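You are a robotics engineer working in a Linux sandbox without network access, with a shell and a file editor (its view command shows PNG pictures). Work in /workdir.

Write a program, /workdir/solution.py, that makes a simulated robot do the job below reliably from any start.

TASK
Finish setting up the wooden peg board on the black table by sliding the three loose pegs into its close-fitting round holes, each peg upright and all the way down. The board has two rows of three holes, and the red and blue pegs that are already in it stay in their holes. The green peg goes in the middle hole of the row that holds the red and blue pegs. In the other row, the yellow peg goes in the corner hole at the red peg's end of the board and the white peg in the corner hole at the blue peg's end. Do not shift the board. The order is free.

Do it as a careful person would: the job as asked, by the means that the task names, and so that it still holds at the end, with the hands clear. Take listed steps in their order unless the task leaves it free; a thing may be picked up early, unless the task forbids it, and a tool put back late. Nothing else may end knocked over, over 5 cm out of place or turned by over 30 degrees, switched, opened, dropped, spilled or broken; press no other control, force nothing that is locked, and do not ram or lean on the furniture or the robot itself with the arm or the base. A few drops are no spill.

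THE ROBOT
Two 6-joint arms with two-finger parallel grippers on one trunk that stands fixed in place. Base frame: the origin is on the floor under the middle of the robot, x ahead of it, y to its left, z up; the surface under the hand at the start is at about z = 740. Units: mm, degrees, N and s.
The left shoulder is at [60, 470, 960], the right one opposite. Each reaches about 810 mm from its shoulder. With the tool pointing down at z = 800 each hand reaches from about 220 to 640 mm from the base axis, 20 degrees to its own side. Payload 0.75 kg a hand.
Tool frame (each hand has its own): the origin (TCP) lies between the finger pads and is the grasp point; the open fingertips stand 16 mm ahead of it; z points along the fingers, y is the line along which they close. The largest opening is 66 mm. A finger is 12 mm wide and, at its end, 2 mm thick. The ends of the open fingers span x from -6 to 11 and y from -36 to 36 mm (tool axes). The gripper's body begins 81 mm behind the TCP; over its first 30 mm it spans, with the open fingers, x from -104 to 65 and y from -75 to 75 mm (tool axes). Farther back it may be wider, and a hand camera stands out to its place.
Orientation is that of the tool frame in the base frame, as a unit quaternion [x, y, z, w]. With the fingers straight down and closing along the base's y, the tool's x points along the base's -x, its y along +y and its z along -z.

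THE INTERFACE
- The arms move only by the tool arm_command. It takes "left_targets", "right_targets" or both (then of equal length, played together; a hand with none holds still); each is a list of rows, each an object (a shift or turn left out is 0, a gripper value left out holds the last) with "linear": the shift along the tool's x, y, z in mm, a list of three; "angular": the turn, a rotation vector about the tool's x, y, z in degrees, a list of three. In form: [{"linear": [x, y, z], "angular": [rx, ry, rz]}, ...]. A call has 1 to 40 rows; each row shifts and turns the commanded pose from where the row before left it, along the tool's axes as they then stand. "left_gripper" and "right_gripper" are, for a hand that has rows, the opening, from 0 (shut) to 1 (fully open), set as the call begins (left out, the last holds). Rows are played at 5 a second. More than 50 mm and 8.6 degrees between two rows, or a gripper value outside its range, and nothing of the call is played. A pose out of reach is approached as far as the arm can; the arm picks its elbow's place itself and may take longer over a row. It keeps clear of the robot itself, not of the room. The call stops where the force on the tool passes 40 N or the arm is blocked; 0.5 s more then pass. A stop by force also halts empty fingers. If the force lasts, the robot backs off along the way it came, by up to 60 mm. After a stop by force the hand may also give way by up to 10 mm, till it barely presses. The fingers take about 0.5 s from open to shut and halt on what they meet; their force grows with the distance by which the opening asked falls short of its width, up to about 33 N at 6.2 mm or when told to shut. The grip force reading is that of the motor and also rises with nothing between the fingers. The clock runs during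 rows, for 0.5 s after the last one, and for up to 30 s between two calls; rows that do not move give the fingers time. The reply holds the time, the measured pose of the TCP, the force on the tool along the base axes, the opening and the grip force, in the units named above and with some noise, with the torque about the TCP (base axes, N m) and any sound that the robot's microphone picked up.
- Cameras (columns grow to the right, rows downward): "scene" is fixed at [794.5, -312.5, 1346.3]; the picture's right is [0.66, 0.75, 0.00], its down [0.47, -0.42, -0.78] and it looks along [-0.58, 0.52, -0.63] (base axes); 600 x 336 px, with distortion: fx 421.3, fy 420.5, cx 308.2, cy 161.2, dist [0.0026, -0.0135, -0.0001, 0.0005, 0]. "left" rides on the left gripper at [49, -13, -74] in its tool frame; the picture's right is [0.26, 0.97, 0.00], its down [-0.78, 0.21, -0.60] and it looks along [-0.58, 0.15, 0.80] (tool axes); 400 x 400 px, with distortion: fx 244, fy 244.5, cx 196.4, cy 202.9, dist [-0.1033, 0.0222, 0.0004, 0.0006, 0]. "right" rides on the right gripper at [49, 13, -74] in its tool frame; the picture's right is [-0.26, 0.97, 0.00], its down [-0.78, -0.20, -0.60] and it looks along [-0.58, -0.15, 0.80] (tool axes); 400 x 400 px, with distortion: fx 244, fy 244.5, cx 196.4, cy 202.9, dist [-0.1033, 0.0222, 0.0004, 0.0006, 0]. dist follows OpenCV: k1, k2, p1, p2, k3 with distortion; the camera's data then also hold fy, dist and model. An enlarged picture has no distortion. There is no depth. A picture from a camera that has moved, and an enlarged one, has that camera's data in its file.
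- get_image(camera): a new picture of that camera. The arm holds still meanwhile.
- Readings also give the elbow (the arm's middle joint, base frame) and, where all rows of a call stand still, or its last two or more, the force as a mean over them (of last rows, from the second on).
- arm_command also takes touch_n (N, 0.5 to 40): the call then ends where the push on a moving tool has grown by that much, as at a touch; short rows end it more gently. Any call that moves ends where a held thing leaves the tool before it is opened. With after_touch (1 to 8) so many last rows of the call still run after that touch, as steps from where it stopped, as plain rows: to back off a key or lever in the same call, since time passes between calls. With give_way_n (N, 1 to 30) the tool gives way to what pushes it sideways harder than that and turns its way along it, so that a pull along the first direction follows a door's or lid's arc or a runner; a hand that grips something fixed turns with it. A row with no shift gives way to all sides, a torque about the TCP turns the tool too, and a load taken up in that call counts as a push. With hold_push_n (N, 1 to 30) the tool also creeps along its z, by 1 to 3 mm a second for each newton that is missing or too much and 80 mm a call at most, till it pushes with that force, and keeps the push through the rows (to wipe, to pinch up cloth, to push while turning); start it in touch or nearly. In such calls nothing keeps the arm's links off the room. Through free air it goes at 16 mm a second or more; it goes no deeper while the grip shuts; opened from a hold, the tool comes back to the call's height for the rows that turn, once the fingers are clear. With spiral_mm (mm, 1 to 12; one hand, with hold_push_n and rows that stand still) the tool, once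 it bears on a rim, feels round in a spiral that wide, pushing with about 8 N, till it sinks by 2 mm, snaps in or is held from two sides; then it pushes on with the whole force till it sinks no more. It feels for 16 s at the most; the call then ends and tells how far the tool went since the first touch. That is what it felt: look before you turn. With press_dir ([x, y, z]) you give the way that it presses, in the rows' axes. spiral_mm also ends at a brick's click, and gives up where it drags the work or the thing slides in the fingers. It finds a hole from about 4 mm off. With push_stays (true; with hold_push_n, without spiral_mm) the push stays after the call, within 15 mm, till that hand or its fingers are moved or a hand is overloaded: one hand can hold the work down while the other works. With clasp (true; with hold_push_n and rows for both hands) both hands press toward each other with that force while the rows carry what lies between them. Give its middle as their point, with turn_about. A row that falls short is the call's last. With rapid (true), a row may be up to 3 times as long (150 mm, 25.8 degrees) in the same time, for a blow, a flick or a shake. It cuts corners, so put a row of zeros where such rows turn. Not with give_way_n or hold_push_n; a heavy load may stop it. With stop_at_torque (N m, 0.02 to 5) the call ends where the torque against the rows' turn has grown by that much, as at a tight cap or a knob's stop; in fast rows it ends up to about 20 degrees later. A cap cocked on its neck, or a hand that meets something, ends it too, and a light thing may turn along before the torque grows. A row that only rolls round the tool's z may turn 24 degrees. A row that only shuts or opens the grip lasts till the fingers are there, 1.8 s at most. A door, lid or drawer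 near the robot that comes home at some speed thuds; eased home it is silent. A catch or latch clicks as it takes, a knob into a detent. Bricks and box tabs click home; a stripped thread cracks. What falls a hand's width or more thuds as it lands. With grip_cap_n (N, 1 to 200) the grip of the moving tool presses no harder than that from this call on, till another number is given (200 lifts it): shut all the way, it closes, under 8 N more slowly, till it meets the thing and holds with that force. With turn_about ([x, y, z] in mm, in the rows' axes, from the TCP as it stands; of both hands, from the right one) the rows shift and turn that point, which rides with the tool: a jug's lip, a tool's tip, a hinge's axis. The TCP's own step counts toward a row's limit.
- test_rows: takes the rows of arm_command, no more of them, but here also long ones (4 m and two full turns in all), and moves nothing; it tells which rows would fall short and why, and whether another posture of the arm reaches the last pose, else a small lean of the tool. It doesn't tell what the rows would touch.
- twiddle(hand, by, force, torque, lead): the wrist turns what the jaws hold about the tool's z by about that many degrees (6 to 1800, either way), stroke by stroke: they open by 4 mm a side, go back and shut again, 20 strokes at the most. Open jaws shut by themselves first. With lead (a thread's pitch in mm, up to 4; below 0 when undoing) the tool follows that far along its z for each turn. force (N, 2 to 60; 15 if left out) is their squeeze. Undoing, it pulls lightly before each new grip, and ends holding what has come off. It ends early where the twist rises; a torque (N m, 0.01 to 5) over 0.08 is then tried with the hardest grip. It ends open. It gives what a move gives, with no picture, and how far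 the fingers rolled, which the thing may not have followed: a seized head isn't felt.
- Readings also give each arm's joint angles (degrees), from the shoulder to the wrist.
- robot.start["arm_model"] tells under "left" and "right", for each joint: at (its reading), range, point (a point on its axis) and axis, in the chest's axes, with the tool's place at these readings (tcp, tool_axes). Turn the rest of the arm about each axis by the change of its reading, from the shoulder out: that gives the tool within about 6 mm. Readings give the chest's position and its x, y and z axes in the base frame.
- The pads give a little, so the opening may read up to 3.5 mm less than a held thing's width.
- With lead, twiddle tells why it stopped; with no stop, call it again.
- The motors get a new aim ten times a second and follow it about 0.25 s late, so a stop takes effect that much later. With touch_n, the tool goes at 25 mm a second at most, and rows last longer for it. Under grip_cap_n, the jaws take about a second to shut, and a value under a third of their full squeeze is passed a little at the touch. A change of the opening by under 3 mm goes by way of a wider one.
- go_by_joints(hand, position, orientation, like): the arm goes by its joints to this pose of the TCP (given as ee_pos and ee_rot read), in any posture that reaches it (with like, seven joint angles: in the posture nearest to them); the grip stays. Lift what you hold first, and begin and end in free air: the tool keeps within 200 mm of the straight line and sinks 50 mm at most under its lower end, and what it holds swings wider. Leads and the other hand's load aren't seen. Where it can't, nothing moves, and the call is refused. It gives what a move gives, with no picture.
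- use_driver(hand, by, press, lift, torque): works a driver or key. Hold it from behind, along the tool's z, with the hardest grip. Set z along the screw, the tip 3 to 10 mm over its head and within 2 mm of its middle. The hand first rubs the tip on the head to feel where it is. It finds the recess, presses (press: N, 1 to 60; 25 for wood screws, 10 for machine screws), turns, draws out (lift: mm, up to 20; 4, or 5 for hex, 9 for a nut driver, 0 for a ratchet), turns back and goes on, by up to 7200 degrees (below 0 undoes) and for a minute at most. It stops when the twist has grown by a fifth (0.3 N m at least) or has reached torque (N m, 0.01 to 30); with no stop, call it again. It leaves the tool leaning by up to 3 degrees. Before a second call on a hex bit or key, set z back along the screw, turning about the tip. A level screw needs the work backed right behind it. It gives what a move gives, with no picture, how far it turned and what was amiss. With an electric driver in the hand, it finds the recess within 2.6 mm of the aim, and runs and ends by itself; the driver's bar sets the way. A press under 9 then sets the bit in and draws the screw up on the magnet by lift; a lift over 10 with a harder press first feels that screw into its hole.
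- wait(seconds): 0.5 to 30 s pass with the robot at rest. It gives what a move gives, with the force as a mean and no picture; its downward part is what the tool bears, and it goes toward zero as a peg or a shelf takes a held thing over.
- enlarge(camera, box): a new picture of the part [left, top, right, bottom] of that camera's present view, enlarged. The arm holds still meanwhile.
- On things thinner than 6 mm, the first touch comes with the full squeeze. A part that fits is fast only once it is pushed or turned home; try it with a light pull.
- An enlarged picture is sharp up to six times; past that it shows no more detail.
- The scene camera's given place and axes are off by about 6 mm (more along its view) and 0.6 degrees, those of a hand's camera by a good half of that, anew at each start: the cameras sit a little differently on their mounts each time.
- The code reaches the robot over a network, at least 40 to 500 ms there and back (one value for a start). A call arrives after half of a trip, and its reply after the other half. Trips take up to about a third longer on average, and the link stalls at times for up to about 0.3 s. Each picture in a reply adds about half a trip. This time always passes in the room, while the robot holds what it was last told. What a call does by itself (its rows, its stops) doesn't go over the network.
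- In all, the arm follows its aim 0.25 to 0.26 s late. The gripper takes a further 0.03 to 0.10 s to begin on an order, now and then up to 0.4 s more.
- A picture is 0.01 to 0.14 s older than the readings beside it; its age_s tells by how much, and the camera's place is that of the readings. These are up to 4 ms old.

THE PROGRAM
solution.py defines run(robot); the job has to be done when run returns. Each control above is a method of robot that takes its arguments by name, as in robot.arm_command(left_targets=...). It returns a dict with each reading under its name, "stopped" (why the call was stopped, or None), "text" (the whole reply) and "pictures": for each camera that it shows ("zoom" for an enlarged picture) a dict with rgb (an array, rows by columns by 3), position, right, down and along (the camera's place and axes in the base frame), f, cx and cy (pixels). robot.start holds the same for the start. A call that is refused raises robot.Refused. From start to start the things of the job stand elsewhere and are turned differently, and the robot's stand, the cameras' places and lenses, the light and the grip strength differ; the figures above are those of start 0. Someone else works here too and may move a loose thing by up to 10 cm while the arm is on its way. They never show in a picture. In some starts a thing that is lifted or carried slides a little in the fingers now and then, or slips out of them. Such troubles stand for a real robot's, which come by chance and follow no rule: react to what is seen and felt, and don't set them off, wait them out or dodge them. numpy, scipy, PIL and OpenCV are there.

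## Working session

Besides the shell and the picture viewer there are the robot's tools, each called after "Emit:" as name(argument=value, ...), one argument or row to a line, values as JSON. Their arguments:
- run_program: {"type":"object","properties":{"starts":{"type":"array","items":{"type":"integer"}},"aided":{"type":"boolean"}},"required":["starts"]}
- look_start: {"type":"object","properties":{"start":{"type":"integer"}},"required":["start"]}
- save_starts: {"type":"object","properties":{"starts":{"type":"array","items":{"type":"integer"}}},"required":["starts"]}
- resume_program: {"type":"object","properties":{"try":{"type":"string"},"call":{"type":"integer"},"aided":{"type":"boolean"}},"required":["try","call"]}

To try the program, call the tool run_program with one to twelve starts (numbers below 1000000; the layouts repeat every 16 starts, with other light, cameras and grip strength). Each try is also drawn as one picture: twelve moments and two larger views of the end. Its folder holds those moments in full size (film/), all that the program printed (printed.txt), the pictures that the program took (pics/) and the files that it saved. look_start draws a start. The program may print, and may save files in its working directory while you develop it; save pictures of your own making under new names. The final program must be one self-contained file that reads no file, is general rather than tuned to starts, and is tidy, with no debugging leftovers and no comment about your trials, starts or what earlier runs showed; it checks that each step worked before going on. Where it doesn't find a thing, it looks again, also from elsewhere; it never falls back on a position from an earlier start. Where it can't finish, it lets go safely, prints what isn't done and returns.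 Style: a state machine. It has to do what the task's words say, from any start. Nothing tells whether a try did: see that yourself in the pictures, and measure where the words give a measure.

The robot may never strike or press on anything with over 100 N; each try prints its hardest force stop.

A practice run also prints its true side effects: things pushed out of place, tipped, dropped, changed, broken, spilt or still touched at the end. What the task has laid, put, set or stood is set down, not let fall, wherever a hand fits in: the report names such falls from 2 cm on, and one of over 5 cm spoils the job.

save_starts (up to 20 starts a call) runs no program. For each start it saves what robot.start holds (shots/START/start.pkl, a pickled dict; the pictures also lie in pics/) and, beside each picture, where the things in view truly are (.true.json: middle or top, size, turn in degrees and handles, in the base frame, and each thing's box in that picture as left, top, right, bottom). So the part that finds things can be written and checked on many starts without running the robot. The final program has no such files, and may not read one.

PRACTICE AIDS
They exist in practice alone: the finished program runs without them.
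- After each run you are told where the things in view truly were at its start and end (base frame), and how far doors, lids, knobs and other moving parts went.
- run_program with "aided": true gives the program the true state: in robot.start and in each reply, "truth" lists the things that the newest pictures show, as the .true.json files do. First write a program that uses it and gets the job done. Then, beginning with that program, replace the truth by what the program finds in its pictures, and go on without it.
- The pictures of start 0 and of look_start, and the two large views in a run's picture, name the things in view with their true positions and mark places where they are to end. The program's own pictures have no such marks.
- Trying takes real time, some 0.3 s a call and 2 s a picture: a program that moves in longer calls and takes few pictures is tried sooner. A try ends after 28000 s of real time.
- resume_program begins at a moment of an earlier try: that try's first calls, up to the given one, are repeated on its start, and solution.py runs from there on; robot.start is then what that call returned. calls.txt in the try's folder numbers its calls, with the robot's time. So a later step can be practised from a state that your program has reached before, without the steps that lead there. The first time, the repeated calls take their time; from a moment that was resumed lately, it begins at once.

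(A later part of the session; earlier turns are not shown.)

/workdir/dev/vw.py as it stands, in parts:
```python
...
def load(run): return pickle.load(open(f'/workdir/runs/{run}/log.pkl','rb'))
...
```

```bash
cd /workdir && cat src/2_arm.py src/3_layout.py
```

```text
# ---------------------------------------------------------------- arm

class Interrupted(Exception):
    """A move was refused or stopped."""


class Chain:
    """One arm's kinematics: waist, shoulder, elbow, forearm roll, wrist pitch and wrist roll."""

    JOINTS = [0, 1, 3, 4, 5, 6]
    WEIGHTS = np.array([1.0, 1.0, 1.0, 0.5, 0.5, 0.5])

    def __init__(self, start, side):
        model = start["arm_model"][side]
        chest = pose(squared_up(start["chest axes"]), start["chest position"])
        self.rest = np.array(model["at"])[self.JOINTS]
        self.limits = np.array(model["range"])[self.JOINTS]
        self.points = apply(chest, np.array(model["point"])[self.JOINTS])
        self.axes = unit(np.array(model["axis"])[self.JOINTS] @ chest[:3, :3].T)
        self.tool = chest @ pose(squared_up(model["tool_axes"]), model["tcp"])
        self.shoulder, elbow, self.wrist = self.points[[1, 2, 4]]
        self.length = norm(elbow - self.shoulder) + norm(self.wrist - elbow)
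        self.wrist_in_tool = apply(inv(self.tool), self.wrist)

    def forward(self, joints, point=ORIGIN):
        """The tool's pose, and how one of its points shifts and it turns for a degree of each joint."""
        frame, axes, pivots = np.eye(4), np.zeros((6, 3)), np.zeros((6, 3))
        for i, change in enumerate(joints - self.rest):
            axes[i], pivots[i] = frame[:3, :3] @ self.axes[i], apply(frame, self.points[i])
            frame = frame @ placing(turn(change * self.axes[i]), self.points[i], self.points[i])
        tool = frame @ self.tool
        return tool, np.hstack([np.radians(np.cross(axes, apply(tool, point) - pivots)), axes]).T

    def solve(self, tool, joints, point=None, free=1):
        """The joint angles for a pose, sought from `joints` on. Where only some joints are free, the
        place of the point counts for more than the turn."""
        point = self.wrist_in_tool if point is None else point
        for _ in range(30):
            here, slopes = self.forward(joints, point)
            slopes, error = self.WEIGHTS[:, None] * slopes * free, self.WEIGHTS * difference(tool, here, point)
            step = np.linalg.solve(slopes.T @ slopes + 1e-3 * np.eye(6), slopes.T @ error)
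            joints = joints + step * 25 / max(np.abs(step).max(), 25)
            if norm(step) < 0.003:
                break
        return joints

    def spare_reach(self, tool):
        return self.length - norm(apply(tool, self.wrist_in_tool) - self.shoulder)

    def within_reach(self, tool):
        """That pose, drawn toward the shoulder if it is too far out."""
        inward = unit(self.shoulder - apply(tool, self.wrist_in_tool))
        return shifted(tool, max(LEAST_SPARE_REACH - self.spare_reach(tool), 0) * inward)

    def posture(self, tool):
        """Joint angles for a pose, with the wrist well bent and no joint near its limit, or None."""
        if self.spare_reach(tool) < 2:
            return None
        swing = bearing(apply(tool, self.wrist_in_tool) - self.shoulder) - bearing(self.wrist - self.shoulder)
        waist = self.rest[0] + wrapped(swing)
        joints = self.solve(tool, np.array([waist, 35, 50, 0, 80, wrapped(waist - bearing(tool[:3, 1]) + 90)]))
        joints[[3, 5]] = wrapped(joints[[3, 5]])
        inside = np.all((joints > self.limits[:, 0] + 4) & (joints < self.limits[:, 1] - 4))
        reached = norm(difference(tool, self.forward(joints)[0])) < 0.5
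        return joints if inside and reached and joints[4] > 20 and abs(joints[3]) < 120 else None


class Arm:
    """An arm whose soft joints stick and trail their aim, and whose hand truly points a few degrees off
    its reading. Poses given to it and taken from it are the corrected ones."""

    TRAIL = np.array([0.2, 1.25, 0.35, 0.15, 0.2, 0.3])
    SAG_PER_MM, MOST_BIAS = 0.003, 1.5
    LEAST_STEP = np.array([0.12, 0.35, 0.4, 0.0, 0.0, 0.5])
    SHOULDER, WRIST = np.arange(6) == 1, np.isin(np.arange(6), (3, 4))
    SHAKE = np.outer([1.5, -1.3, 1.1, -0.9, 0.75, -0.6, 0.5, -0.4, 0.3, -0.2, 0], [0, 0, 0, 0.7, 1, 0])

    def __init__(self, robot, side):
        self.robot, self.side = robot, side
        self.chain = Chain(robot.start, side)
        self.twist, self.rise = np.eye(4), 0.0
        self._read(robot.start)
        self._aim_here()
        self.trail, self.squeeze = self.TRAIL, FIRM_GRIP
        view = View(robot.start["pictures"][side])
        view.tool, view.opening = self.reading, FULL_OPENING
        self.stated_mount = inv(self.reading) @ view.camera
        self.mount = shifted(self.stated_mount, find_mount_error(view))

    def _read(self, reply):
        rotation = Rotation.from_quat(reply[f"{self.side}_ee_rot"]).as_matrix()
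        self.reading = pose(rotation, reply[f"{self.side}_ee_pos"])
        self.joints = np.array(reply[f"{self.side}_joint angles"])[Chain.JOINTS]
        self.opening = reply[f"{self.side}_grip_width"]

    def _aim_here(self):
        self.aim, self.bias, self.command = self.joints, np.zeros(6), self.chain.forward(self.joints)[0]

    def _call(self, control, **arguments):
        try:
            reply = control(**arguments)
        except self.robot.Refused as refusal:
            raise Interrupted(str(refusal)) from refusal
        self._read(reply)
        if reply["stopped"]:
            self._aim_here()
            raise Interrupted(reply["stopped"])

    def anchor(self):
        """Rows only add to the commanded pose, so name that pose outright once."""
        self._call(self.robot.go_by_joints, hand=self.side, position=self.command[:3, 3].tolist(),
                   orientation=Rotation.from_matrix(self.command[:3, :3]).as_quat().tolist(),
                   like=np.insert(self.aim, 2, 0.0).tolist())

    def corrected(self, reading):
        return shifted(reading @ self.twist, self.rise * UP)

    def as_read(self, tool):
        return shifted(tool, -self.rise * UP) @ inv(self.twist)

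    @property
    def tool(self):
        return self.corrected(self.reading)

    def look(self):
        view = View(self.robot.get_image(camera=self.side)["pictures"][self.side])
        view.tool, view.opening = self.corrected(view.camera @ inv(self.stated_mount)), self.opening
        view.camera = view.tool @ self.mount
        return view

    def level(self, view, frame, z):
        """Learn the hand's error from a frame in the view that truly is upright and at height z.
        Corrects the view, and returns the corrected frame."""
        reading, seen = self.as_read(view.tool), inv(view.tool) @ frame
        rotation = turn_onto(frame[:3, 2], UP) @ view.tool[:3, :3]
        self.twist = pose(squared_up((reading[:3, :3].T @ rotation).T))
        self.rise += z - (self.corrected(reading) @ seen)[2, 3]
        view.tool = self.corrected(reading)
        view.camera = view.tool @ self.mount
        frame = view.tool @ seen
        return pose(turn(bearing(frame[:3, 0]) * UP), frame[:3, 3])

    def _play(self, aims, **options):
        """Lead the aim through these joint angles."""
        path = [self.aim]
        for aim in aims:
            change = difference(self.chain.forward(aim)[0], self.chain.forward(path[-1])[0])
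            count = int(max(norm(change[:3]) / 42, norm(change[3:]) / 7.2)) + 1
            path += list(np.linspace(path[-1], aim, count + 1)[1:])
        tools = [self.chain.forward(aim)[0] for aim in path]
        if self.chain.spare_reach(tools[-1]) < min(3, self.chain.spare_reach(tools[0]) - 0.1):
            raise Interrupted("the goal is out of reach")
        for first in range(1, len(path), 40):
            command, rows = self.command, []
            for tool in tools[first:first + 40]:
                step = inv(command) @ tool
                shift = step[:3, 3].round(1)  # as the robot does; the next row makes up for it
                rows.append({"linear": shift.tolist(), "angular": turn_vector(step[:3, :3]).tolist()})
                command = pose(tool[:3, :3], apply(command, shift))
            self._call(self.robot.arm_command, **{f"{self.side}_targets": rows}, grip_cap_n=self.squeeze, **options)
            self.aim, self.command = path[first + len(rows) - 1], command

    def _sag(self, joints):
        """How far the shoulder gives way under the arm's weight."""
        wrist = apply(self.chain.forward(joints)[0], self.chain.wrist_in_tool)
        return self.SAG_PER_MM * norm((wrist - self.chain.shoulder)[:2]) * self.SHOULDER

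    def _follow(self, path, free):
        """Take the free joints along a path, each aimed ahead by its trail while it moves, and leave them at
        ease. What they miss at the end teaches the bias and the trail."""
        ways = np.clip(np.diff([self.joints, *path], axis=0) / 0.03, -1, 1)
        trails = self.trail * ways
        last = path[-1] + trails[-1]
        aims = [self.joints + 0.7 * trails[0], *(path + trails), last, last, path[-1]]
        self._play(np.where(free, [aim - self._sag(aim) + self.bias for aim in aims], self.aim))
        miss = np.clip(path[-1] - self.joints, -1, 1) * free
        self._learn(0.45 * miss)
        self.trail = np.clip(self.trail + 0.2 * miss * ways[-1], 0.5 * self.TRAIL, 1.4 * self.TRAIL)

    def _learn(self, change):
        """The bias is kept small, so that a hand which meets something does not press ever harder."""
        self.bias = np.clip(self.bias + change, -self.MOST_BIAS, self.MOST_BIAS)

    def _modelled(self, goal):
        """The present pose and a goal, both as the kinematic model has them."""
        here = self.chain.forward(self.joints)[0]
        return here, here @ inv(self.reading) @ self.as_read(goal)

    def set_opening(self, width):
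        self._play([self.aim] * 4, **{f"{self.side}_gripper": min(width / FULL_OPENING, 1.0)})

    def travel(self, goal, point=ORIGIN, stride=25.0):
        """Bring a point of the tool straight to its place in the goal, at about `stride` mm a row."""
        here, goal = self._modelled(goal)
        if self.chain.spare_reach(goal) < 6:
            raise Interrupted("the goal is out of reach")
        last = self.chain.posture(goal)
        last = self.chain.solve(goal, self.joints) if last is None else last
        start, end = apply(here, point), apply(goal, point)
        swing = max(norm(difference(goal, here)[3:]), np.abs(last - self.joints).max())
        count = int(max(norm(end - start) / stride, swing / 4.5)) + 1
        shares = np.sin(np.arange(1, count + 1) / count * np.pi / 2) ** 2
        betweens = self.joints + np.outer(shares, last - self.joints)
        poses = [placing(self.chain.forward(between)[0][:3, :3], point, start + share * (end - start))
                 for share, between in zip(shares, betweens)]
        path = np.array([self.chain.solve(tool, between) for tool, between in zip(poses, betweens)])
        free = np.abs(path - self.joints).max(0) >= self.LEAST_STEP
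        self._follow(np.array([self.chain.solve(tool, np.where(free, joints, self.joints), point, free)
                               for tool, joints in zip(poses, path)]), free)

    def arc(self, point):
        """How far a point goes sideways while the shoulder alone raises it by 1 mm."""
        slope = self.chain.forward(self.joints, point)[1][:3, 1]
        return slope[:2] / slope[2]

    def trim(self, shift, point, slant):
        """Shift a point sideways by the wrist alone, which a fading shake keeps from sticking."""
        slopes = self.chain.forward(self.joints, point)[1] * self.WRIST
        step = np.linalg.lstsq(slopes[:2] - np.outer(slant, slopes[2]), shift, rcond=0.05)[0]
        wanted = self.joints + np.clip(step, -3, 3)
        self._play(np.where(self.WRIST, wanted + self.bias, self.aim) + self.SHAKE)
        self._learn(0.65 * self.WRIST * np.clip(wanted - self.joints, -1, 1))

    def settle(self, goal, point, across, height, slant=(0, 0)):
        """Correct the pose till the point is that near to the line through its place, upright or slanted."""
        for _ in range(8):
            error = difference(goal, self.tool, point)
            sideways = error[:2] - error[2] * np.array(slant)
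            if norm(sideways) > 6 or abs(error[2]) > height or norm(error[3:] * [1, 1, 0.5]) > 2:
                self.travel(goal, point, stride=8)
            elif norm(sideways) > across:
                self.trim(sideways, point, slant)
            else:
                break

    def slide(self, shift, point, free=SHOULDER | WRIST):
        """Move a point nearly straight up or down at a steady pace, with few joints. Returns how far it went."""
        here, before = self.chain.forward(self.joints)[0], apply(self.tool, point)
        steps = np.linspace(ORIGIN, shift, int(norm(shift) / 5.5) + 2)[1:]
        path = np.array([self.chain.solve(shifted(here, step), self.joints, point, free) for step in steps])
        self._follow(path, free)
        return norm(apply(self.tool, point) - before)

    def dip(self, drop, point):
        """Lower a point by the shoulder alone: however that joint lags, the point stays on its arc."""
        return self.slide(-drop * np.append(self.arc(point), 1), point, self.SHOULDER)


# ---------------------------------------------------------------- what stands where, and how to get at it

def middle(frame):
    return apply(frame, PEG_MIDDLE)


def stands(frame):
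    return abs(frame[2, 2]) > 0.7


def resting(frame):
    """A measured peg, set exactly upright or exactly level."""
    if stands(frame):
        return placing(np.eye(3), PEG_MIDDLE, middle(frame))
    return lying(middle(frame), bearing(frame[:3, 2]))


def grip_at(lean):
    """A peg's pose in the tool frame, when it is held near its top by a tool of that lean. A lying peg is
    held nearer to the fingertips, to keep them off the table."""
    pinch = PINCH + 2.5 * UP * (lean >= RAISING_LEANS[0])
    return inv(placing(tool_rotation(0, lean), pinch, PEG_HOLD))


def lying(place, azimuth):
    return placing(tool_rotation(azimuth, 90), PEG_MIDDLE, place)


def other_way_up(frame):
    return frame @ pose(turn([0, 180, 0]), PEG_LENGTH * UP)


class Layout:
    """The board, the pegs in it, and the loose pegs as last seen."""

    def __init__(self):
        self.board, self.seated, self.loose = None, list(FIXED), {}

    def missing(self):
        return [colour for colour in LOOSE if colour not in self.seated]

    def pegs(self, but=None):
        return ([self.board.seat(name) for name in self.seated]
                + [frame for colour, frame in self.loose.items() if colour != but])

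    def level_at(self, point):
        on_board = self.board is not None and self.board.distance(point) == 0
        return BOARD_Z if on_board else TABLE_Z

    def in_order(self, colour):
        """Whether a loose peg stands on the table."""
        return stands(self.loose[colour]) and self.level_at(middle(self.loose[colour])) == TABLE_Z

    def sunk(self, frame):
        """How deep a peg's foot is in the board."""
        depth = BOARD_Z - frame[2, 3]
        return depth if depth > 3 and stands(frame) and self.level_at(frame[:3, 3]) == BOARD_Z else 0.0

    def has_room(self, place, colour):
        """Whether no other peg is in the way of one that is to stand at a place."""
        axes = np.vstack([apply(frame, np.outer(np.linspace(5, 55, 6), UP)) for frame in self.pegs(but=colour)])
        return norm((axes - place)[:, :2], axis=1).min() > 2 * PEG_RADIUS + 3

    def candidates(self, view, colour, least=0.4):
        """Poses in which the view may show that peg, on the table or on the board, the best first."""
        found = [(match + 0.2 * stands(frame), frame)
                 for level in (TABLE_Z, BOARD_Z) for match, frame in find_pegs(view, colour, level)
                 if match > least and self.level_at(middle(frame)) == level
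                 and np.all((WORK_AREA[0] < middle(frame)[:2]) & (middle(frame)[:2] < WORK_AREA[1]))]
        return [frame for _, frame in sorted(found, key=lambda fit: -fit[0])]

    def clearance(self, tool, opening, colour):
        """The gap between a hand and everything but that peg."""
        finger = FINGER_POINTS + [0, opening / 2, 0]
        points = np.vstack([apply(tool, finger), apply(tool, finger * [1, -1, 1]), apply(tool, PALM_POINTS) - 8 * UP])
        if points[:, 2].min() < TABLE_Z - 4:
            return 0.0
        gaps = [norm(np.maximum(points[:, [0, 2]] - SHELF_EDGE, 0), axis=1),
                self.board.distance(points[points[:, 2] < BOARD_Z - 4])]
        for frame in self.pegs(but=colour):
            local = apply(inv(frame), points) - PEG_MIDDLE
            outside = np.column_stack([norm(local[:, :2], axis=1), np.abs(local[:, 2])]) - [PEG_RADIUS, PEG_LENGTH / 2]
            gaps.append(norm(np.maximum(outside, 0), axis=1))
        return np.concatenate(gaps).min()

    def best_tool(self, chain, colour, frame, grip, opening):
        """The cost and the pose of the best way to hold a peg at `frame` with that grip."""
        options = []
        for spin in range(0, 360, 10 if stands(frame) else 180):
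            tool = frame @ pose(turn(spin * UP)) @ inv(grip)
            spare = chain.spare_reach(tool)
            if spare > LEAST_SPARE_REACH and tool[2, 2] < 0:
                gap = self.clearance(tool, opening, colour)
                askew = abs(wrapped(bearing(tool[:3, 1]) - 90 - bearing(tool[:3, 3] - chain.shoulder)))
                if gap > 1.5:
                    options.append((0.15 * max(0, 70 - spare) + max(0, 11 - gap) + 0.06 * askew, tool))
        options.sort(key=lambda option: option[0])
        return next((option for option in options if chain.posture(option[1]) is not None), (np.inf, None))

    def route(self, start, goal, colour):
        """A way for a hanging peg, round the other pegs: its corners, from start to goal."""
        posts = np.array([middle(frame) for frame in self.pegs(but=colour)]) * [1, 1, 0] + goal[2] * UP
        nodes = np.vstack([start, goal, *(post + ring(1.15 * ROUTE_GAP, 10) for post in posts)])
        share = np.linspace(0, 1, 24)[:, None]
        lines = nodes[:, None, None] + share * (nodes[None, :, None] - nodes[:, None, None])
        gaps = np.min([norm(lines - post, axis=-1) for post in posts], axis=0)
        crowding = (np.maximum(ROUTE_GAP - gaps, 0) ** 2).mean(-1)
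        costs = norm(nodes[:, None] - nodes, axis=-1) * (1 + crowding / 10) + 8
        towards = shortest_path(costs, indices=1, return_predecessors=True)[1]
        way = [0]
        while way[-1] != 1:
            way.append(towards[way[-1]])
        return nodes[way]
```

```bash
cd /workdir && cat src/4_job.py
```

```text
# ---------------------------------------------------------------- the job

MISHAPS = (Interrupted, cv2.error, ValueError)  # a move that fails, or a picture that cannot be fitted


class Job:
    """The state machine. Each state does one step, checks it and returns the next state."""

    def __init__(self, robot):
        self.robot = robot
        self.arms = [Arm(robot, side) for side in ("left", "right")]
        self.layout = Layout()
        self.scene_error = np.zeros(3)
        self.mirages, self.spots = [], []
        self.surveys, self.approaches, self.decisions = 0, dict.fromkeys(LOOSE, 0), 0
        self.arm, self.inspectors, self.peg_seen, self.board_seen = self.arms[0], set(), False, False
        self.colour, self.grip, self.planned_grip, self.allowance = None, None, None, ORIGIN
        self.taking, self.origin, self.putting, self.rest = None, None, None, None

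    def run(self):
        state, mishaps = self.begin, 0
        for _ in range(MOST_STATES):
            try:
                state = state()
            except MISHAPS as reason:
                print(f"A step was cut short: {reason}")
                state, mishaps = self.recover, mishaps + 1
            if state is None or mishaps > MOST_MISHAPS:
                break
        self.finish()

    def finish(self):
        """Let go of what is still held, get the hands clear and tell what is not done."""
        steps = [self.put_back, self.swing, self.set_down, self.release] if self.gripping() else []
        for step in [*steps, self.park_all]:
            try:
                step()
            except MISHAPS as reason:
                print(f"A step was cut short: {reason}")
        for colour in self.layout.missing():
            print(f"Not done: the {colour} peg is not in its hole.")

    # ------------------------------------------------------------ states

    def begin(self):
        for arm in self.arms:
            arm.anchor()
        return self.survey

    def survey(self):
        """With the arms out of the way, find the board and the loose pegs."""
        self.surveys += 1
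        if self.surveys > MOST_SURVEYS:
            return None
        self.park_all()
        layout = self.layout
        layout.loose, board, self.inspectors = {}, None, set()
        for view in self.overviews():
            board = board or find_board(view, layout.seated)
            layout.board = board or layout.board
            self.note_pegs(view, [colour for colour in layout.missing() if colour not in layout.loose])
            if board and len(layout.loose) == len(layout.missing()):
                break
        return self.survey if layout.board is None else self.choose

    def choose(self):
        """Take the next peg for which there is a way, once that arm has inspected the board."""
        layout = self.layout
        wanted = [colour for colour in layout.missing() if self.approaches[colour] < MOST_APPROACHES]
        for colour in sorted((colour for colour in wanted if colour in layout.loose), key=layout.in_order):
            frame = layout.loose[colour]
            blocked = layout.in_order(colour) and not layout.has_room(layout.board.mouth(colour), colour)
            plan = not blocked and (self.direct_plan(colour, frame) or self.relay_plan(colour, frame))
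            if plan:
                self.colour, (_, self.arm, self.grip, self.taking) = colour, plan
                return self.approach if self.arm in self.inspectors else self.inspect
        if not self.inspectors:
            self.arm = max(self.arms, key=lambda arm: arm.chain.spare_reach(self.board_lookout(arm)))
            return self.inspect
        return self.survey if wanted else None

    def inspect(self):
        """Measure the board from above, see which pegs are home and renew the places of the others."""
        arm, layout = self.arm, self.layout
        self.park_all(but=arm)
        self.withdraw(arm)
        arm.set_opening(FULL_OPENING)
        arm.travel(self.board_lookout(arm))
        view = arm.look()
        if not self.see_board(view):
            return self.survey
        found = {(colour, hole): peg_in_hole(view, layout.board, hole, colour, layout.seated)
                 for colour, hole in itertools.product(LOOSE, HOLE_OF) if hole not in FIXED}
        found = {pair: frame for pair, frame in found.items() if frame is not None}
        home = [colour for (colour, hole), frame in found.items() if hole == colour and layout.sunk(frame) > HOME_DEPTH]
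        self.inspectors.add(arm)
        layout.seated = [*FIXED, *home]
        layout.loose = {colour: frame for colour, frame in layout.loose.items() if colour not in home}
        if layout.missing():
            self.check_scene()
            self.note_pegs(view, [colour for colour in layout.missing() if colour not in layout.loose])
        layout.loose.update({colour: frame for (colour, hole), frame in found.items() if not {colour, hole} & {*home}})
        return self.choose

    def approach(self):
        """Come down on the peg along the fingers, looking at it on the way."""
        arm, colour = self.arm, self.colour
        self.approaches[colour] += 1
        self.park_all(but=arm)
        arm.set_opening(PICK_OPENING)
        for back, allowed in ((115, 35), (50, 18), (0, 11)):
            arm.travel(arm.chain.within_reach(self.taking @ pose(position=-back * UP)), stride=25 if back > 50 else 12)
            expected = self.taking @ self.grip
            frame = self.see_peg(arm.look(), expected)
            if frame is None:
                self.mirages.append((colour, middle(expected)))
                return self.survey
            self.layout.loose[colour] = frame
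            if norm(middle(frame) - middle(expected)) > allowed or angle_between(frame[:3, 2], expected[:3, 2]) > 20:
                self.withdraw(arm)
                return self.choose
            self.taking = shifted(self.taking, apply(frame, PEG_HOLD) - apply(expected, PEG_HOLD))
        return self.grasp

    def grasp(self):
        arm, layout = self.arm, self.layout
        arm.settle(self.taking, PINCH, across=1.2, height=3.0 if stands(layout.loose[self.colour]) else 2.0)
        self.grip = inv(arm.tool) @ self.taking @ self.grip
        self.grip[1, 3] -= middle(self.grip)[1]
        self.taking, self.decisions, self.allowance = arm.tool, 0, ORIGIN
        self.origin = layout.loose.pop(self.colour)
        arm.squeeze = LIGHT_GRIP if layout.sunk(self.origin) else FIRM_GRIP
        arm.set_opening(0)
        place = middle(self.origin)
        if not self.gripping():
            return self.recover
        if layout.level_at(place) == TABLE_Z:
            self.spots.append(place)
        return self.lift

    def lift(self):
        """Raise the peg clear of the board's top, and see how it sits in the fingers."""
        rise = CARRY_Z + PEG_RADIUS * (not stands(self.peg())) - self.peg()[2, 3]
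        if rise > 4:
            self.arm.slide(rise * UP, self.grip[:3, 3])
        self.arm.squeeze = FIRM_GRIP
        return self.decide if self.watch() else self.recover

    def decide(self):
        """Held as it is, the peg goes into its hole, or else on to the table to be taken anew, or else back."""
        colour = self.colour
        self.decisions += 1
        self.planned_grip, self.rest, self.putting = self.grip, None, None
        if self.decisions <= 6 and angle_between(self.grip[:3, 2], -UP) < LEANS[-1] + 8:
            self.putting = self.into_hole(self.arm, colour, self.grip)[1]
        if self.putting is None and self.decisions <= 9:
            _, self.rest, self.putting = self.best_rest(self.arm, colour, self.grip, self.rests(colour))
        if self.putting is None:
            return self.put_back
        return self.carry if stands(self.peg()) and stands(self.putting @ self.grip) else self.swing

    def swing(self):
        """High above the other things, turn the peg as it is to go down and take it to its place."""
        arm, centre = self.arm, middle(self.grip)
        for tool in (arm.tool, self.putting):
            aloft = shifted(tool, (TURNING_Z - apply(tool, centre)[2]) * UP)
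            arm.travel(arm.chain.within_reach(aloft), centre, stride=12)
        if not self.watch():
            return self.recover
        return self.decide if self.rest is None or self.has_slid() else self.set_down

    def carry(self):
        """Take the peg to its place leg by leg, low over the table and round the other pegs."""
        arm = self.arm
        for _ in range(12):
            foot, here = self.grip[:3, 3], self.peg()[:3, 3]
            if here[2] < BOARD_Z + 6:
                break
            goal = self.layout.board.seat(self.colour) if self.rest is None else self.rest
            place = np.append(goal[:2, 3], CARRY_Z)
            final = self.holding(pose(position=place), self.putting)
            if norm((place - here)[:2]) < 8 and norm(difference(final, arm.tool)[3:]) < 8:
                return self.align if self.rest is None else self.set_down
            way = self.layout.route(np.append(here[:2], CARRY_Z), place, self.colour)
            legs = norm(np.diff(way, axis=0), axis=1) + 0.01
            length = min(legs[0], 90.0)
            turning = turn(difference(final, arm.tool)[3:] * length / legs.sum())
            corner = way[0] + (way[1] - way[0]) * length / legs[0]
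            arm.travel(placing(turning @ arm.tool[:3, :3], foot, corner), foot, stride=12)
            if not self.watch():
                return self.recover
            if self.has_slid():
                break
        return self.lift

    def align(self):
        """Bring the peg's foot on to the shoulder's arc into the hole, till the camera finds no more to correct.
        From here on the grip is light, so that the peg yields and not the board."""
        arm = self.arm
        arm.squeeze = LIGHT_GRIP
        for attempt in range(5):
            arc = arm.arc(self.grip[:3, 3])
            target = self.layout.board.mouth(self.colour) + self.allowance
            hover = target + np.append((HOVER_GAP - CROSSING_GAP) * arc, HOVER_GAP)
            arm.settle(self.holding(pose(position=hover), arm.tool), self.grip[:3, 3], 0.5, 3.5, arc)
            if not self.watch():
                return self.recover
            way = self.way_to_hole() + self.allowance
            miss = norm(way[:2] - (way[2] + CROSSING_GAP) * arc)
            if self.has_slid() or miss > 12 or not (self.peg_seen and self.board_seen):
                break
            if miss < 0.6 + 0.1 * attempt and angle_between(self.peg()[:3, 2], UP) < 2.8:
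                return self.enter
        return self.lift

    def enter(self):
        """Dip the peg's foot into the hole and see whether it went in. If it stands on the rim, the next aim
        allows for the side on which it landed."""
        for _ in range(3):
            if self.way_to_hole()[2] < ENTRY_DEPTH - 1.8:
                self.arm.dip(ENTRY_DEPTH - self.way_to_hole()[2], self.grip[:3, 3])
        self.planned_grip = self.grip
        if not self.watch():
            return self.recover
        if self.entered():
            return self.insert
        self.allowance = self.allowance + np.clip(self.way_to_hole(), -2.5, 2.5) * [0.35, 0.35, 0]
        return self.lift

    def insert(self):
        """Slide the peg down to the bottom of its hole."""
        foot = self.planned_grip[:3, 3]
        for _ in range(3):
            sideways = self.layout.board.mouth(self.colour) - apply(self.arm.tool, foot)
            self.arm.slide(np.append(sideways[:2], self.way_to_hole()[2] - HOLE_DEPTH), foot)
            if not self.watch():
                return self.recover
            if not self.entered():
                break
            if self.way_to_hole()[2] > HOME_DEPTH:
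                self.layout.seated.append(self.colour)
                return self.release
        return self.lift

    def put_back(self):
        """With nowhere else to go, the peg returns to the place that it was taken from."""
        self.rest, self.putting = self.origin, self.holding(self.origin, self.taking)
        return self.swing

    def set_down(self):
        """Lower the peg, with a light grip, till it is on the table."""
        foot = self.grip[:3, 3]
        self.arm.settle(shifted(self.holding(self.rest, self.putting), 15 * UP), foot, across=4.0, height=5.0)
        if not self.watch():
            return self.recover
        self.arm.squeeze = LIGHT_GRIP
        for _ in range(4):
            gap = apply(self.peg(), PEG)[:, 2].min() - self.layout.level_at(middle(self.peg()))
            if gap < 1.5 or self.arm.slide(-max(gap, 3.5) * UP, foot) < 1:
                break
        self.layout.loose[self.colour] = resting(self.peg())
        return self.release

    def release(self):
        self.arm.squeeze, self.inspectors = FIRM_GRIP, set()
        self.arm.set_opening(max(PLACE_OPENING, self.arm.opening + 12))
        self.withdraw(self.arm)
        return self.inspect

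    def recover(self):
        """After a mishap: go on with a peg that is still held, or else let go and look anew."""
        if self.gripping():
            return self.lift
        return self.survey if self.layout.board is None else self.release

    # ------------------------------------------------------------ moving and holding

    def withdraw(self, arm):
        height = FREE_Z - arm.tool[2, 3]
        if height > 12:
            arm.travel(arm.chain.within_reach(shifted(arm.tool, height * UP)), stride=12)

    def park_all(self, but=None):
        for arm in self.arms:
            place = arm.chain.shoulder * [0, 0.96, 0] + [330, 0, 1000]
            if arm is not but and norm(arm.tool[:3, 3] - place) > 40:
                self.withdraw(arm)
                arm.travel(pose(tool_rotation(0, 0), place))

    def board_lookout(self, arm):
        centre = self.layout.board.frame[:3, 3]
        for lean in range(5, 50, 5):
            tool = placing(tool_rotation(bearing(centre - arm.chain.shoulder), lean), np.array([-14, 0, 185]), centre)
            if arm.chain.spare_reach(tool) > 30:
                break
        return tool

    def gripping(self):
        return 13 < self.arm.opening < 23

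    def peg(self):
        return self.arm.tool @ self.grip

    def way_to_hole(self):
        """From the held peg's foot to the middle of its hole's rim."""
        return self.layout.board.mouth(self.colour) - self.peg()[:3, 3]

    def entered(self):
        return self.peg_seen and self.way_to_hole()[2] > 3.2

    def has_slid(self):
        change = difference(self.grip, self.planned_grip)
        return norm(change[:3]) > 7 or angle_between(self.grip[:3, 2], self.planned_grip[:3, 2]) > 8

    def holding(self, frame, like):
        """The tool pose, turned as little as can be from `like`, that has the gripped peg at `frame`."""
        rotation = turn_onto(like[:3, :3] @ self.grip[:3, 2], frame[:3, 2]) @ like[:3, :3]
        return placing(rotation, self.grip[:3, 3], frame[:3, 3])

    # ------------------------------------------------------------ planning

    def into_hole(self, arm, colour, grip):
        """(cost, tool pose) to have a peg in its hole with that grip."""
        layout = self.layout
        if not layout.has_room(layout.board.mouth(colour), colour):
            return np.inf, None
        return layout.best_tool(arm.chain, colour, layout.board.seat(colour), grip, PLACE_OPENING)

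    def takings(self, colour, frame, leans):
        """(cost, arm, grip, tool pose) for each way to take a peg with one of these leans. A lying peg may be
        met a little askew: the closing fingers turn it."""
        ends, skews = ([frame], [0]) if stands(frame) else ([frame, other_way_up(frame)], [0, -14, 14])
        for skew, arm, end, lean in itertools.product(skews, self.arms, ends, leans):
            grip, pinched = grip_at(lean), placing(turn(skew * UP) @ end[:3, :3], PEG_HOLD, apply(end, PEG_HOLD))
            cost, tool = self.layout.best_tool(arm.chain, colour, pinched, grip, PICK_OPENING)
            if tool is not None:
                yield 0.5 * cost + 0.25 * (lean + abs(skew)) + 2 * (arm not in self.inspectors), arm, grip, tool

    def direct_plan(self, colour, frame):
        """The best way to take a standing peg so that it can go straight into its hole, or None."""
        return cheapest((cost + self.into_hole(arm, colour, grip)[0], arm, grip, tool)
                        for cost, arm, grip, tool in self.takings(colour, frame, LEANS if stands(frame) else ()))

    def relay_plan(self, colour, frame):
        """The best way to take a peg so that it can be stood, or at least laid, in a better place, or None."""
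        rests = self.rests(colour, middle(frame))
        for leans in [SHIFTING_LEANS] if stands(frame) else [RAISING_LEANS, LAYING_LEANS]:
            plan = cheapest((cost + self.best_rest(arm, colour, grip, rests)[0], arm, grip, tool)
                            for cost, arm, grip, tool in self.takings(colour, frame, leans))
            if plan:
                return plan
        return None

    def rests(self, colour, *more):
        """(cost, pose) to leave a peg on the table where pegs have been, so that it can be taken again."""
        layout, rests = self.layout, []
        for rank, spot in enumerate([*self.spots, *more]):
            spot, room = np.append(spot[:2], TABLE_Z), layout.board.distance(spot)
            if room > 20 and layout.has_room(spot, colour):
                cost, frame = 2 * rank + 0.1 * max(0, 60 - room), pose(position=spot)
                rests.append((cost + 50 * (self.direct_plan(colour, frame) is None), frame))
                frames = [lying(spot + PEG_RADIUS * UP, azimuth) for azimuth in range(0, 360, 30) if room > 40]
                rests += [(cost + 100, frame) for frame in frames if any(self.takings(colour, frame, RAISING_LEANS))]
        return sorted(rests, key=lambda rest: rest[0])

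    def best_rest(self, arm, colour, grip, rests):
        """(cost, the peg's pose, tool pose) of the best of these rests for that grip."""
        best = (np.inf, None, None)
        for cost, frame in rests:
            if cost < best[0]:
                effort, tool = self.layout.best_tool(arm.chain, colour, frame, grip, PICK_OPENING)
                best = min(best, (cost + effort, frame, tool), key=lambda option: option[0])
        return best

    # ------------------------------------------------------------ looking

    def scene(self):
        view = View(self.robot.get_image(camera="scene")["pictures"]["scene"])
        view.camera = shifted(view.camera, -self.scene_error)
        return view

    def overviews(self):
        """The scene camera's view, then the hand cameras' from several places."""
        yield self.scene()
        for arm in self.arms:
            self.park_all(but=arm)
            side = np.sign(arm.chain.shoulder[1])
            for x, y in ((290, 260), (290, 20), (470, 120), (470, 300)):
                arm.travel(pose(tool_rotation(0, 0), [x, side * y, 980]))
                yield arm.look()

    def note_pegs(self, view, colours):
        for colour in colours:
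            for frame in self.layout.candidates(view, colour, max(0.66 - 0.06 * self.surveys, 0.4)):
                if sum(name == colour and norm(place - middle(frame)) < 30 for name, place in self.mirages) < 2:
                    self.layout.loose[colour] = frame
                    break

    def check_scene(self):
        """Learn the scene camera's error from the measured board, and renew the loose pegs' places."""
        view = self.scene()
        board = find_board(view, self.layout.seated)
        if board is not None and board.red_side == self.layout.board.red_side:
            error = (board.frame - self.layout.board.frame)[:3, 3] * [1, 1, 0]
            self.scene_error += error
            view.camera = shifted(view.camera, -error)
        self.note_pegs(view, self.layout.missing())

    def board_guesses(self, view, others, fresh):
        """Where the board may be in a hand's view, and how far that may be off."""
        layout = self.layout
        if fresh:
            yield layout.board, (2.0, 0.5)
        board, match = match_board(view, layout.board, layout.seated, others, reach=12.0 if fresh else 36.0)
        if match > 0.4:
            yield board, (6.0, 3.0)
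        board = find_board(view, layout.seated)
        if board is not None:
            yield board, (6.0, 3.0)

    def see_board(self, view, others=(), fresh=False):
        """Measure the board in a hand's view. Tells whether it was there."""
        best, best_agreement = None, 0.65
        for guess, doubt in self.board_guesses(view, others, fresh):
            board, agreement = fit_board(view, guess, self.layout.seated, others, doubt)
            agreement -= 0.002 * min(norm((board.frame - self.layout.board.frame)[:3, 3]), 70)
            if agreement > best_agreement and angle_between(board.frame[:3, 2], UP) < 10:
                best, best_agreement = board, agreement
            if best_agreement > 0.82:
                break
        if best is not None:
            self.layout.board = best.moved(self.arm.level(view, best.frame, BOARD_Z))
        return best is not None

    def see_peg(self, view, expected):
        """The pose of the chosen peg in a hand's view, or None."""
        layout, fits = self.layout, []
        others = [apply(frame, PEG) for frame in layout.pegs(but=self.colour)]
        for guess in [expected, *layout.candidates(view, self.colour)[:4]]:
            fits.append(fit_peg(view, self.colour, guess, around(view, guess, 6.0), (5.0, 2.0),
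                                in_front(view, others, guess), layout.sunk(guess)))
            if fits[-1][1] > 0.85:
                break
        frame, agreement = max(fits, key=lambda fit: fit[1])
        if agreement < 0.5:
            return None
        if layout.sunk(frame):
            return frame
        return resting(other_way_up(frame) if frame[:3, 2] @ expected[:3, 2] < 0 and not stands(frame) else frame)

    def watch(self):
        """Measure the peg in the fingers, and the board if it is in view. Tells whether the peg is there."""
        if not self.gripping():
            return False
        view = self.arm.look()
        peg = view.tool @ self.grip
        cases = ((in_fingers(view, peg, 1.6, 3.5), self.layout.sunk(peg)), (in_fingers(view, peg, 24, 42), 0.0))
        fits = [fit_peg(view, self.colour, peg, trials, (1.5, 3.0), (), sunk) for trials, sunk in cases]
        frame, agreement = max(fits, key=lambda fit: fit[1])
        self.peg_seen = agreement > 0.45
        if self.peg_seen:
            self.grip = inv(view.tool) @ frame
        near = self.layout.board.distance(peg[:3, 3]) < 55 and stands(peg) and stands(view.tool)
        self.board_seen = near and self.see_board(view, [apply(view.tool @ self.grip, PEG)], fresh=True)
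        return self.gripping()


def cheapest(plans):
    return min((plan for plan in plans if plan[0] < np.inf), key=lambda plan: plan[0], default=None)


def run(robot):
    Job(robot).run()
```

```bash
cd /workdir && sed -n 160,190p src/1_vision.py; cat dev/vw.py; cat dev/t_scene.py; cat dev/tail.py; cat dev/ed.py; ls runs | tail -50; ls shots | wc -l; nproc
```

```text
    stand or lie on that level, the best first."""
    visible = ~view.hidden(margin=0)
    if seated:
        body, postures = SEATED_PEG, [(np.eye(3), PEG_LENGTH / 2 - HOLE_DEPTH)]
    else:
        body, postures = PEG, [(np.eye(3), PEG_LENGTH / 2)]
        postures += [(tool_rotation(a, 90), PEG_RADIUS) for a in range(0, 180, 15)]
    found = []
    for patch, centre in view.patches(colour):
        rough = view.point_at(centre, level + PEG_RADIUS)
        if rough is None or not 150 < patch.sum() / view.scale_at(rough) ** 2 < 4000:
            continue
        fits = []
        for rotation, height in postures:
            aim = centre
            for _ in range(2):
                place = view.point_at(aim, level + height)
                if place is None:
                    break
                frame = placing(rotation, PEG_MIDDLE, place)
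                shape = view.cover([apply(frame, body)]) & visible
                if not shape.any():
                    break
                aim = aim + centre - np.argwhere(shape).mean(0)[::-1]
            else:
                fits.append(((shape & patch).sum() / (shape | patch).sum(), frame))
        found += [fit for fit in fits if fit[0] > 0.2]
    return sorted(found, key=lambda fit: -fit[0])


def steepest(profiles, offsets):
import sys,pickle,cv2,numpy as np,glob
ns={}; exec(''.join(open(f).read() for f in sorted(glob.glob('/workdir/src/*.py'))),ns); globals().update({k:v for k,v in ns.items() if k!='__builtins__'})
def load(run): return pickle.load(open(f'/workdir/runs/{run}/log.pkl','rb'))
def mkview(e,cam=None):
    c=e['camera'] if cam is None else cam
    v=View(dict(rgb=e['rgb'],f=e['focal'][0],fy=e['focal'][1],cx=e['centre'][0],cy=e['centre'][1],dist=e['dist'],right=c[:3,0],down=c[:3,1],along=c[:3,2],position=c[:3,3]))
    v.opening=e['opening']; v.tool=None if e['tool'] is None else c@inv(e['camera'])@e['tool']
    return v
def maskim(v):
    im=np.zeros_like(v.rgb)
    for k,c in (('wood',(120,80,40)),('white',(255,255,255)),('red',(255,0,0)),('green',(0,255,0)),('blue',(0,0,255)),('yellow',(255,255,0))): im[v.masks[k]]=c
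    return im
if __name__=='__main__':
    log=load(sys.argv[1]); top=[];bot=[]
    for i in sys.argv[2:]:
        v=mkview(log[int(i)][1]); top.append(cv2.resize(v.rgb,(400,400))); bot.append(cv2.resize(maskim(v),(400,400)))
    cv2.imwrite('/workdir/pics/vw.png',np.vstack([np.hstack(top),np.hstack(bot)])[...,::-1])
exec(open('/workdir/dev/lib.py').read())
for s in sorted(int(x.split('/')[-1]) for x in glob.glob('/workdir/shots/*')):
    d=pickle.load(open(f'/workdir/shots/{s}/start.pkl','rb'));t0=time.time()
    th=json.load(open(f'/workdir/shots/{s}/pics/000_scene.true.json'))['things']
    pegs=np.array([t['centre'] for t in th if t['name']=='wooden peg']);B=np.array([t['centre'] for t in th if t['name']=='peg board'][0])
    v=View(d['pictures']['scene']);L=Layout();b=L.board=find_board(v,FIXED)
    if b is None: print(s,'NO BOARD');continue
    e=b.frame[:2,3]-B[:2];out=f'{s:2d} m{match_board(v,b,FIXED,reach=4)[1]:.2f}';bad=0
    for c in LOOSE:
        f=L.candidates(v,c,.6)
        if not f: out+=f' | {c} NONE';bad=1;continue
        m=middle(f[0]);ee=norm(pegs[:,:2]-m[:2]+e,axis=1).min()
        iou=max(x[0] for x in find_pegs(v,c) if norm(middle(x[1])-m)<20)
        far=sum(norm(middle(x)-m)>60 for x in f)
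        out+=f' | {c[0]} {iou:.2f} e{ee:.0f} {"up" if stands(f[0]) else "LY"} o{far}'
        bad|=ee>12 or not stands(f[0]) or far>0 or iou<.7
    if bad:print(out)


# ======== development hooks
import pickle as _pk, time as _tm, traceback as _tb
np.set_printoptions(suppress=True, linewidth=220, precision=1)
_LOG = []; _T = [0.0]; _CUR = [None]; _LINES = []
def _say(*a):
    _LINES.append(f"[{_T[0]:.0f}] " + " ".join(str(x) for x in a))
def _vd(v):
    if not hasattr(v, "_id"):
        v._id = len(_LOG); _LOG.append(("view", dict(rgb=v.rgb, focal=v.focal, centre=v.centre, dist=v.distortion, camera=v.camera.copy(), tool=None if v.tool is None else v.tool.copy(), opening=v.opening)))
    return v._id
def _plain(x):
    if isinstance(x, Board): return ("Board", x.frame.copy(), x.red_side)
    if isinstance(x, (list, tuple)): return [_plain(y) for y in x]
    return x.copy() if isinstance(x, np.ndarray) else x
def _wrapf(name, fmt):
    f = globals()[name]
    def g(view, *a, **k):
        i = _vd(view); cam = view.camera.copy(); pa = _plain([None if isinstance(x, np.ndarray) and x.ndim == 3 else x for x in a]); r = f(view, *a, **k)
        _LOG.append((name, dict(view=i, camera=cam, args=pa, kw=k, res=_plain(r), state=_CUR[0], t=_T[0])))
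        _say("   ", name, f"v{i}", fmt(a, r)); return r
    globals()[name] = g
_wrapf("fit_peg", lambda a, r: f"{a[0]} {r[0][:3,3]} d{r[0][:3,3]-a[1][:3,3]} ax{np.degrees(r[0][:2,2])} ag {r[1]:.2f}")
_wrapf("fit_board", lambda a, r: f"{r[0].frame[:3,3]} n{np.degrees(r[0].frame[:2,2])} yaw {bearing(r[0].frame[:3,0]):.1f} ag {r[1]:.2f}")
_wrapf("find_board", lambda a, r: None if r is None else r.frame[:3, 3])
def _wraps(name):
    f = getattr(Job, name)
    def g(self):
        _CUR[0] = name
        _say(name, self.colour, self.arm and self.arm.side, "" if self.arm is None else f"tcp {self.arm.tool[:3,3]} w {self.arm.opening}", "" if self.grip is None else f"grip {self.grip[:3,3]} {angle_between(self.grip[:3,2],-UP):.1f}")
        if name in ("enter", "insert", "release") and self.rest is None and self.gripping():
            peg = self.arm.tool @ self.grip
            _say("    foot-mouth", peg[:3, 3] - self.layout.board.mouth(self.colour), "tilt", np.degrees(peg[:2, 2]))
            for extra in _EXTRA: extra(self, name)
        if name == "choose": _say("    loose", {c: (middle(f).round().tolist(), "up" if stands(f) else "LYING") for c, f in self.layout.loose.items()}, self.layout.seated[2:])
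        if len(_STATES) > 250: raise RuntimeError("DEV STATE LIMIT")
        _STATES.append(name); return f(self)
    g.__name__ = name; setattr(Job, name, g)
_STATES = []; _EXTRA = []
for _n in [n for n in "begin survey inspect choose approach grasp lift decide carry align enter insert set_down release recover finish swing put_back".split() if hasattr(Job, n)]: _wraps(_n)
def _wrapa(name):
    f = getattr(Arm, name)
    def g(self, goal, point=ORIGIN, *a, **k):
        p0 = apply(self.tool, point); u = heading(bearing(p0 - self.chain.shoulder)); B = np.array([u, np.cross(UP, u), UP]); q0 = self.joints
        r = f(self, goal, point, *a, **k); p1 = apply(self.tool, point)
        want = p0 + goal if name == "slide" else p0 + np.append(goal, 0) if name == "trim" else apply(goal, point)
        ang = "" if name != "travel" else difference(goal, self.tool)[3:]
        _say("      ~", name, "want", B @ (want - p0), "err", B @ (p1 - want), ang, "b", " ".join("%.1f" % x for x in self.bias), "tr %.2f" % self.trail[1], "F%.0f" % norm(_LOG[-1][1].get("rep", {}).get(self.side + "_ft_force", [0])))
        _LOG.append(("move", dict(name=name, state=_CUR[0], want=B @ (want - p0), err=B @ (p1 - want), dq=self.joints - q0, lead=self.aim - self.joints)))
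        return r
    setattr(Arm, name, g)
for _n in ("travel", "trim", "slide"): _wrapa(_n)
class _Robot:
    def __init__(s, r): s._r = r; s.start = r.start; s.Refused = r.Refused; s.n = 0; s.np = 0; s.t0 = _tm.time()
    def __getattr__(s, name):
        f = getattr(s._r, name)
        def g(**k):
            s.n += 1
            if s.n > 700 or _tm.time() - s.t0 > 700: raise RuntimeError("DEV LIMIT")
            try: rep = f(**k)
            except s.Refused as e:
                _say("REFUSED", s.n, e); _LOG.append(("refused", dict(kw=k))); raise
            _T[0] = rep.get("t", _T[0]); s.np += bool(rep.get("pictures"))
            _LOG.append(("call", dict(name=name, kw=k, n=s.n, state=_CUR[0], rep={a: b for a, b in rep.items() if a not in ("pictures",)})))
            if rep.get("stopped"): _say("STOPPED", s.n, rep["stopped"])
            return rep
        return g
_run = run
def run(robot):
    r = _Robot(robot); t0 = _tm.time(); _LOG.append(('start', robot.start))
    try: _run(r)
    except Exception: print(_tb.format_exc()[-1500:])
    _pk.dump(_LOG, open("log.pkl", "wb")); open("trace.txt", "w").write("\n".join(_LINES) + "\n")
    short = dict(begin="", survey="S", inspect="i", choose="", approach="A", grasp="G", lift="L", carry="c", align="a", enter="e", insert="I", set_down="D", release="R ", recover="!!", finish="F", decide="", swing="T", put_back="P")
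    print("".join(short.get(x, x) for x in _STATES), f"| calls {r.n} pics {r.np} t {_T[0]:.0f} real {_tm.time()-t0:.0f}")
def sub(f,a,b):
    s=open(f).read();assert s.count(a)==1,(f,s.count(a),a[:60]);open(f,'w').write(s.replace(a,b))
def between(f,a,b,new):
    s=open(f).read();i=s.index(a);j=s.index(b,i) if b else len(s);open(f,'w').write(s[:i]+new+s[j:])
H,V,A,L,J=['/workdir/src/'+n for n in ('0_head.py','1_vision.py','2_arm.py','3_layout.py','4_job.py')]
029_start300000
029_start300001
029_start300002
029_start300003
029_start300004
029_start300005
029_start300006
029_start300007
029_start300008
029_start300009
029_start300010
029_start300011
030_start300000
030_start300007
031_start300000
032_start300000
033_start0
034_start1
034_start2
034_start3
034_start300000
034_start300007
034_start4
035_start16
035_start300000
035_start300007
036_start300007
036_start440645
036_start522500
036_start526898
036_start569370
036_start572163
036_start584992
036_start626518
036_start661729
036_start819367
036_start905000
036_start961033
037_start322559
037_start349729
037_start472539
037_start501059
037_start520516
037_start613536
037_start727430
037_start841298
037_start844942
037_start851957
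037_start902892
037_start981293
96
2
```

```bash
cd /workdir && cat > dev/q40.py <<'E'
exec(open('/workdir/dev/vw.py').read().split("if __name__")[0])
import os
rows=[]
starts={}
for p in glob.glob('/workdir/shots/*/start.pkl'): starts[int(p.split('/')[-2])]=p
for p in sorted(glob.glob('/workdir/runs/*/log.pkl')):
    s=int(p.split('start')[1].split('/')[0])
    if s not in starts: starts[s]=p
out={}
for s,p in sorted(starts.items()):
    d=pickle.load(open(p,'rb'))
    if isinstance(d,list):
        if d[0][0]!='start': continue
        d=d[0][1]
    out[s]={c:d['pictures'][c] for c in ('scene','left','right')}
pickle.dump(out,open('/workdir/dev/startpics.pkl','wb'))
print(len(out))
E
python3 dev/q40.py
cat > dev/q41.py <<'E'
import pickle,numpy as np,cv2
P=pickle.load(open('/workdir/dev/startpics.pkl','rb'))
R=[]
for s,p in P.items():
    for c,pic in p.items():
        im=cv2.GaussianBlur(pic['rgb'].astype(np.float32),(0,0),1.5).reshape(-1,3)
        ok=(im.max(1)<130)&(im.min(1)>8)
        l=np.log(im[ok]); ch=np.median(l-l[:,1:2],axis=0)
        R.append((s,c,ch[0],ch[2],np.median(im[ok].mean(1)),ok.mean()))
A=np.array([r[2:] for r in R])
for c in ('scene','left','right'):
    a=A[[r[1]==c for r in R]]
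    print(c,np.percentile(a,[0,5,50,95,100],axis=0).round(2).T.tolist())
R.sort(key=lambda r:r[2]-r[3])
for r in R[:8]+R[-12:]: print(r[0],r[1],np.round(r[2:],2))
E
python3 dev/q41.py
```

```text
152
scene [[-0.03, -0.01, 0.05, 0.12, 0.16], [-0.15, -0.12, -0.05, 0.02, 0.04], [32.86, 39.9, 51.12, 60.67, 69.79], [0.8, 0.85, 0.93, 0.96, 0.98]]
left [[-0.06, -0.02, 0.07, 0.13, 0.23], [-0.18, -0.13, -0.06, 0.02, 0.06], [34.75, 43.99, 51.67, 61.34, 65.38], [0.88, 0.89, 0.91, 0.94, 0.95]]
right [[-0.09, -0.0, 0.06, 0.14, 0.19], [-0.16, -0.13, -0.06, 0.01, 0.06], [33.83, 43.48, 51.44, 63.57, 77.09], [0.89, 0.91, 0.94, 0.98, 0.99]]
204 right [-0.09  0.06 55.95  0.94]
22 left [-0.06  0.06 47.51  0.91]
12 right [-0.06  0.06 44.49  0.94]
11 right [-4.00e-02  5.00e-02  6.04e+01  9.40e-01]
228 left [-6.000e-02  2.000e-02  4.909e+01  9.300e-01]
250 left [-4.000e-02  3.000e-02  4.619e+01  9.300e-01]
219 left [-1.000e-02  6.000e-02  4.269e+01  9.500e-01]
15 left [-2.00e-02  4.00e-02  6.09e+01  9.20e-01]
105 right [ 0.15 -0.12 51.47  0.91]
106 scene [ 0.16 -0.12 57.75  0.88]
4 left [ 0.13 -0.15 43.36  0.9 ]
300000 right [ 0.12 -0.15 56.78  0.97]
105 scene [ 0.16 -0.13 51.64  0.93]
27 right [ 0.19 -0.1  59.11  0.93]
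249 right [ 0.16 -0.14 55.31  0.95]
32 left [ 0.17 -0.13 51.94  0.92]
213 right [ 0.16 -0.15 45.    0.93]
902892 right [ 0.18 -0.13 51.79  0.92]
260019 left [ 0.17 -0.16 34.75  0.9 ]
902892 left [ 0.23 -0.17 47.73  0.89]
```

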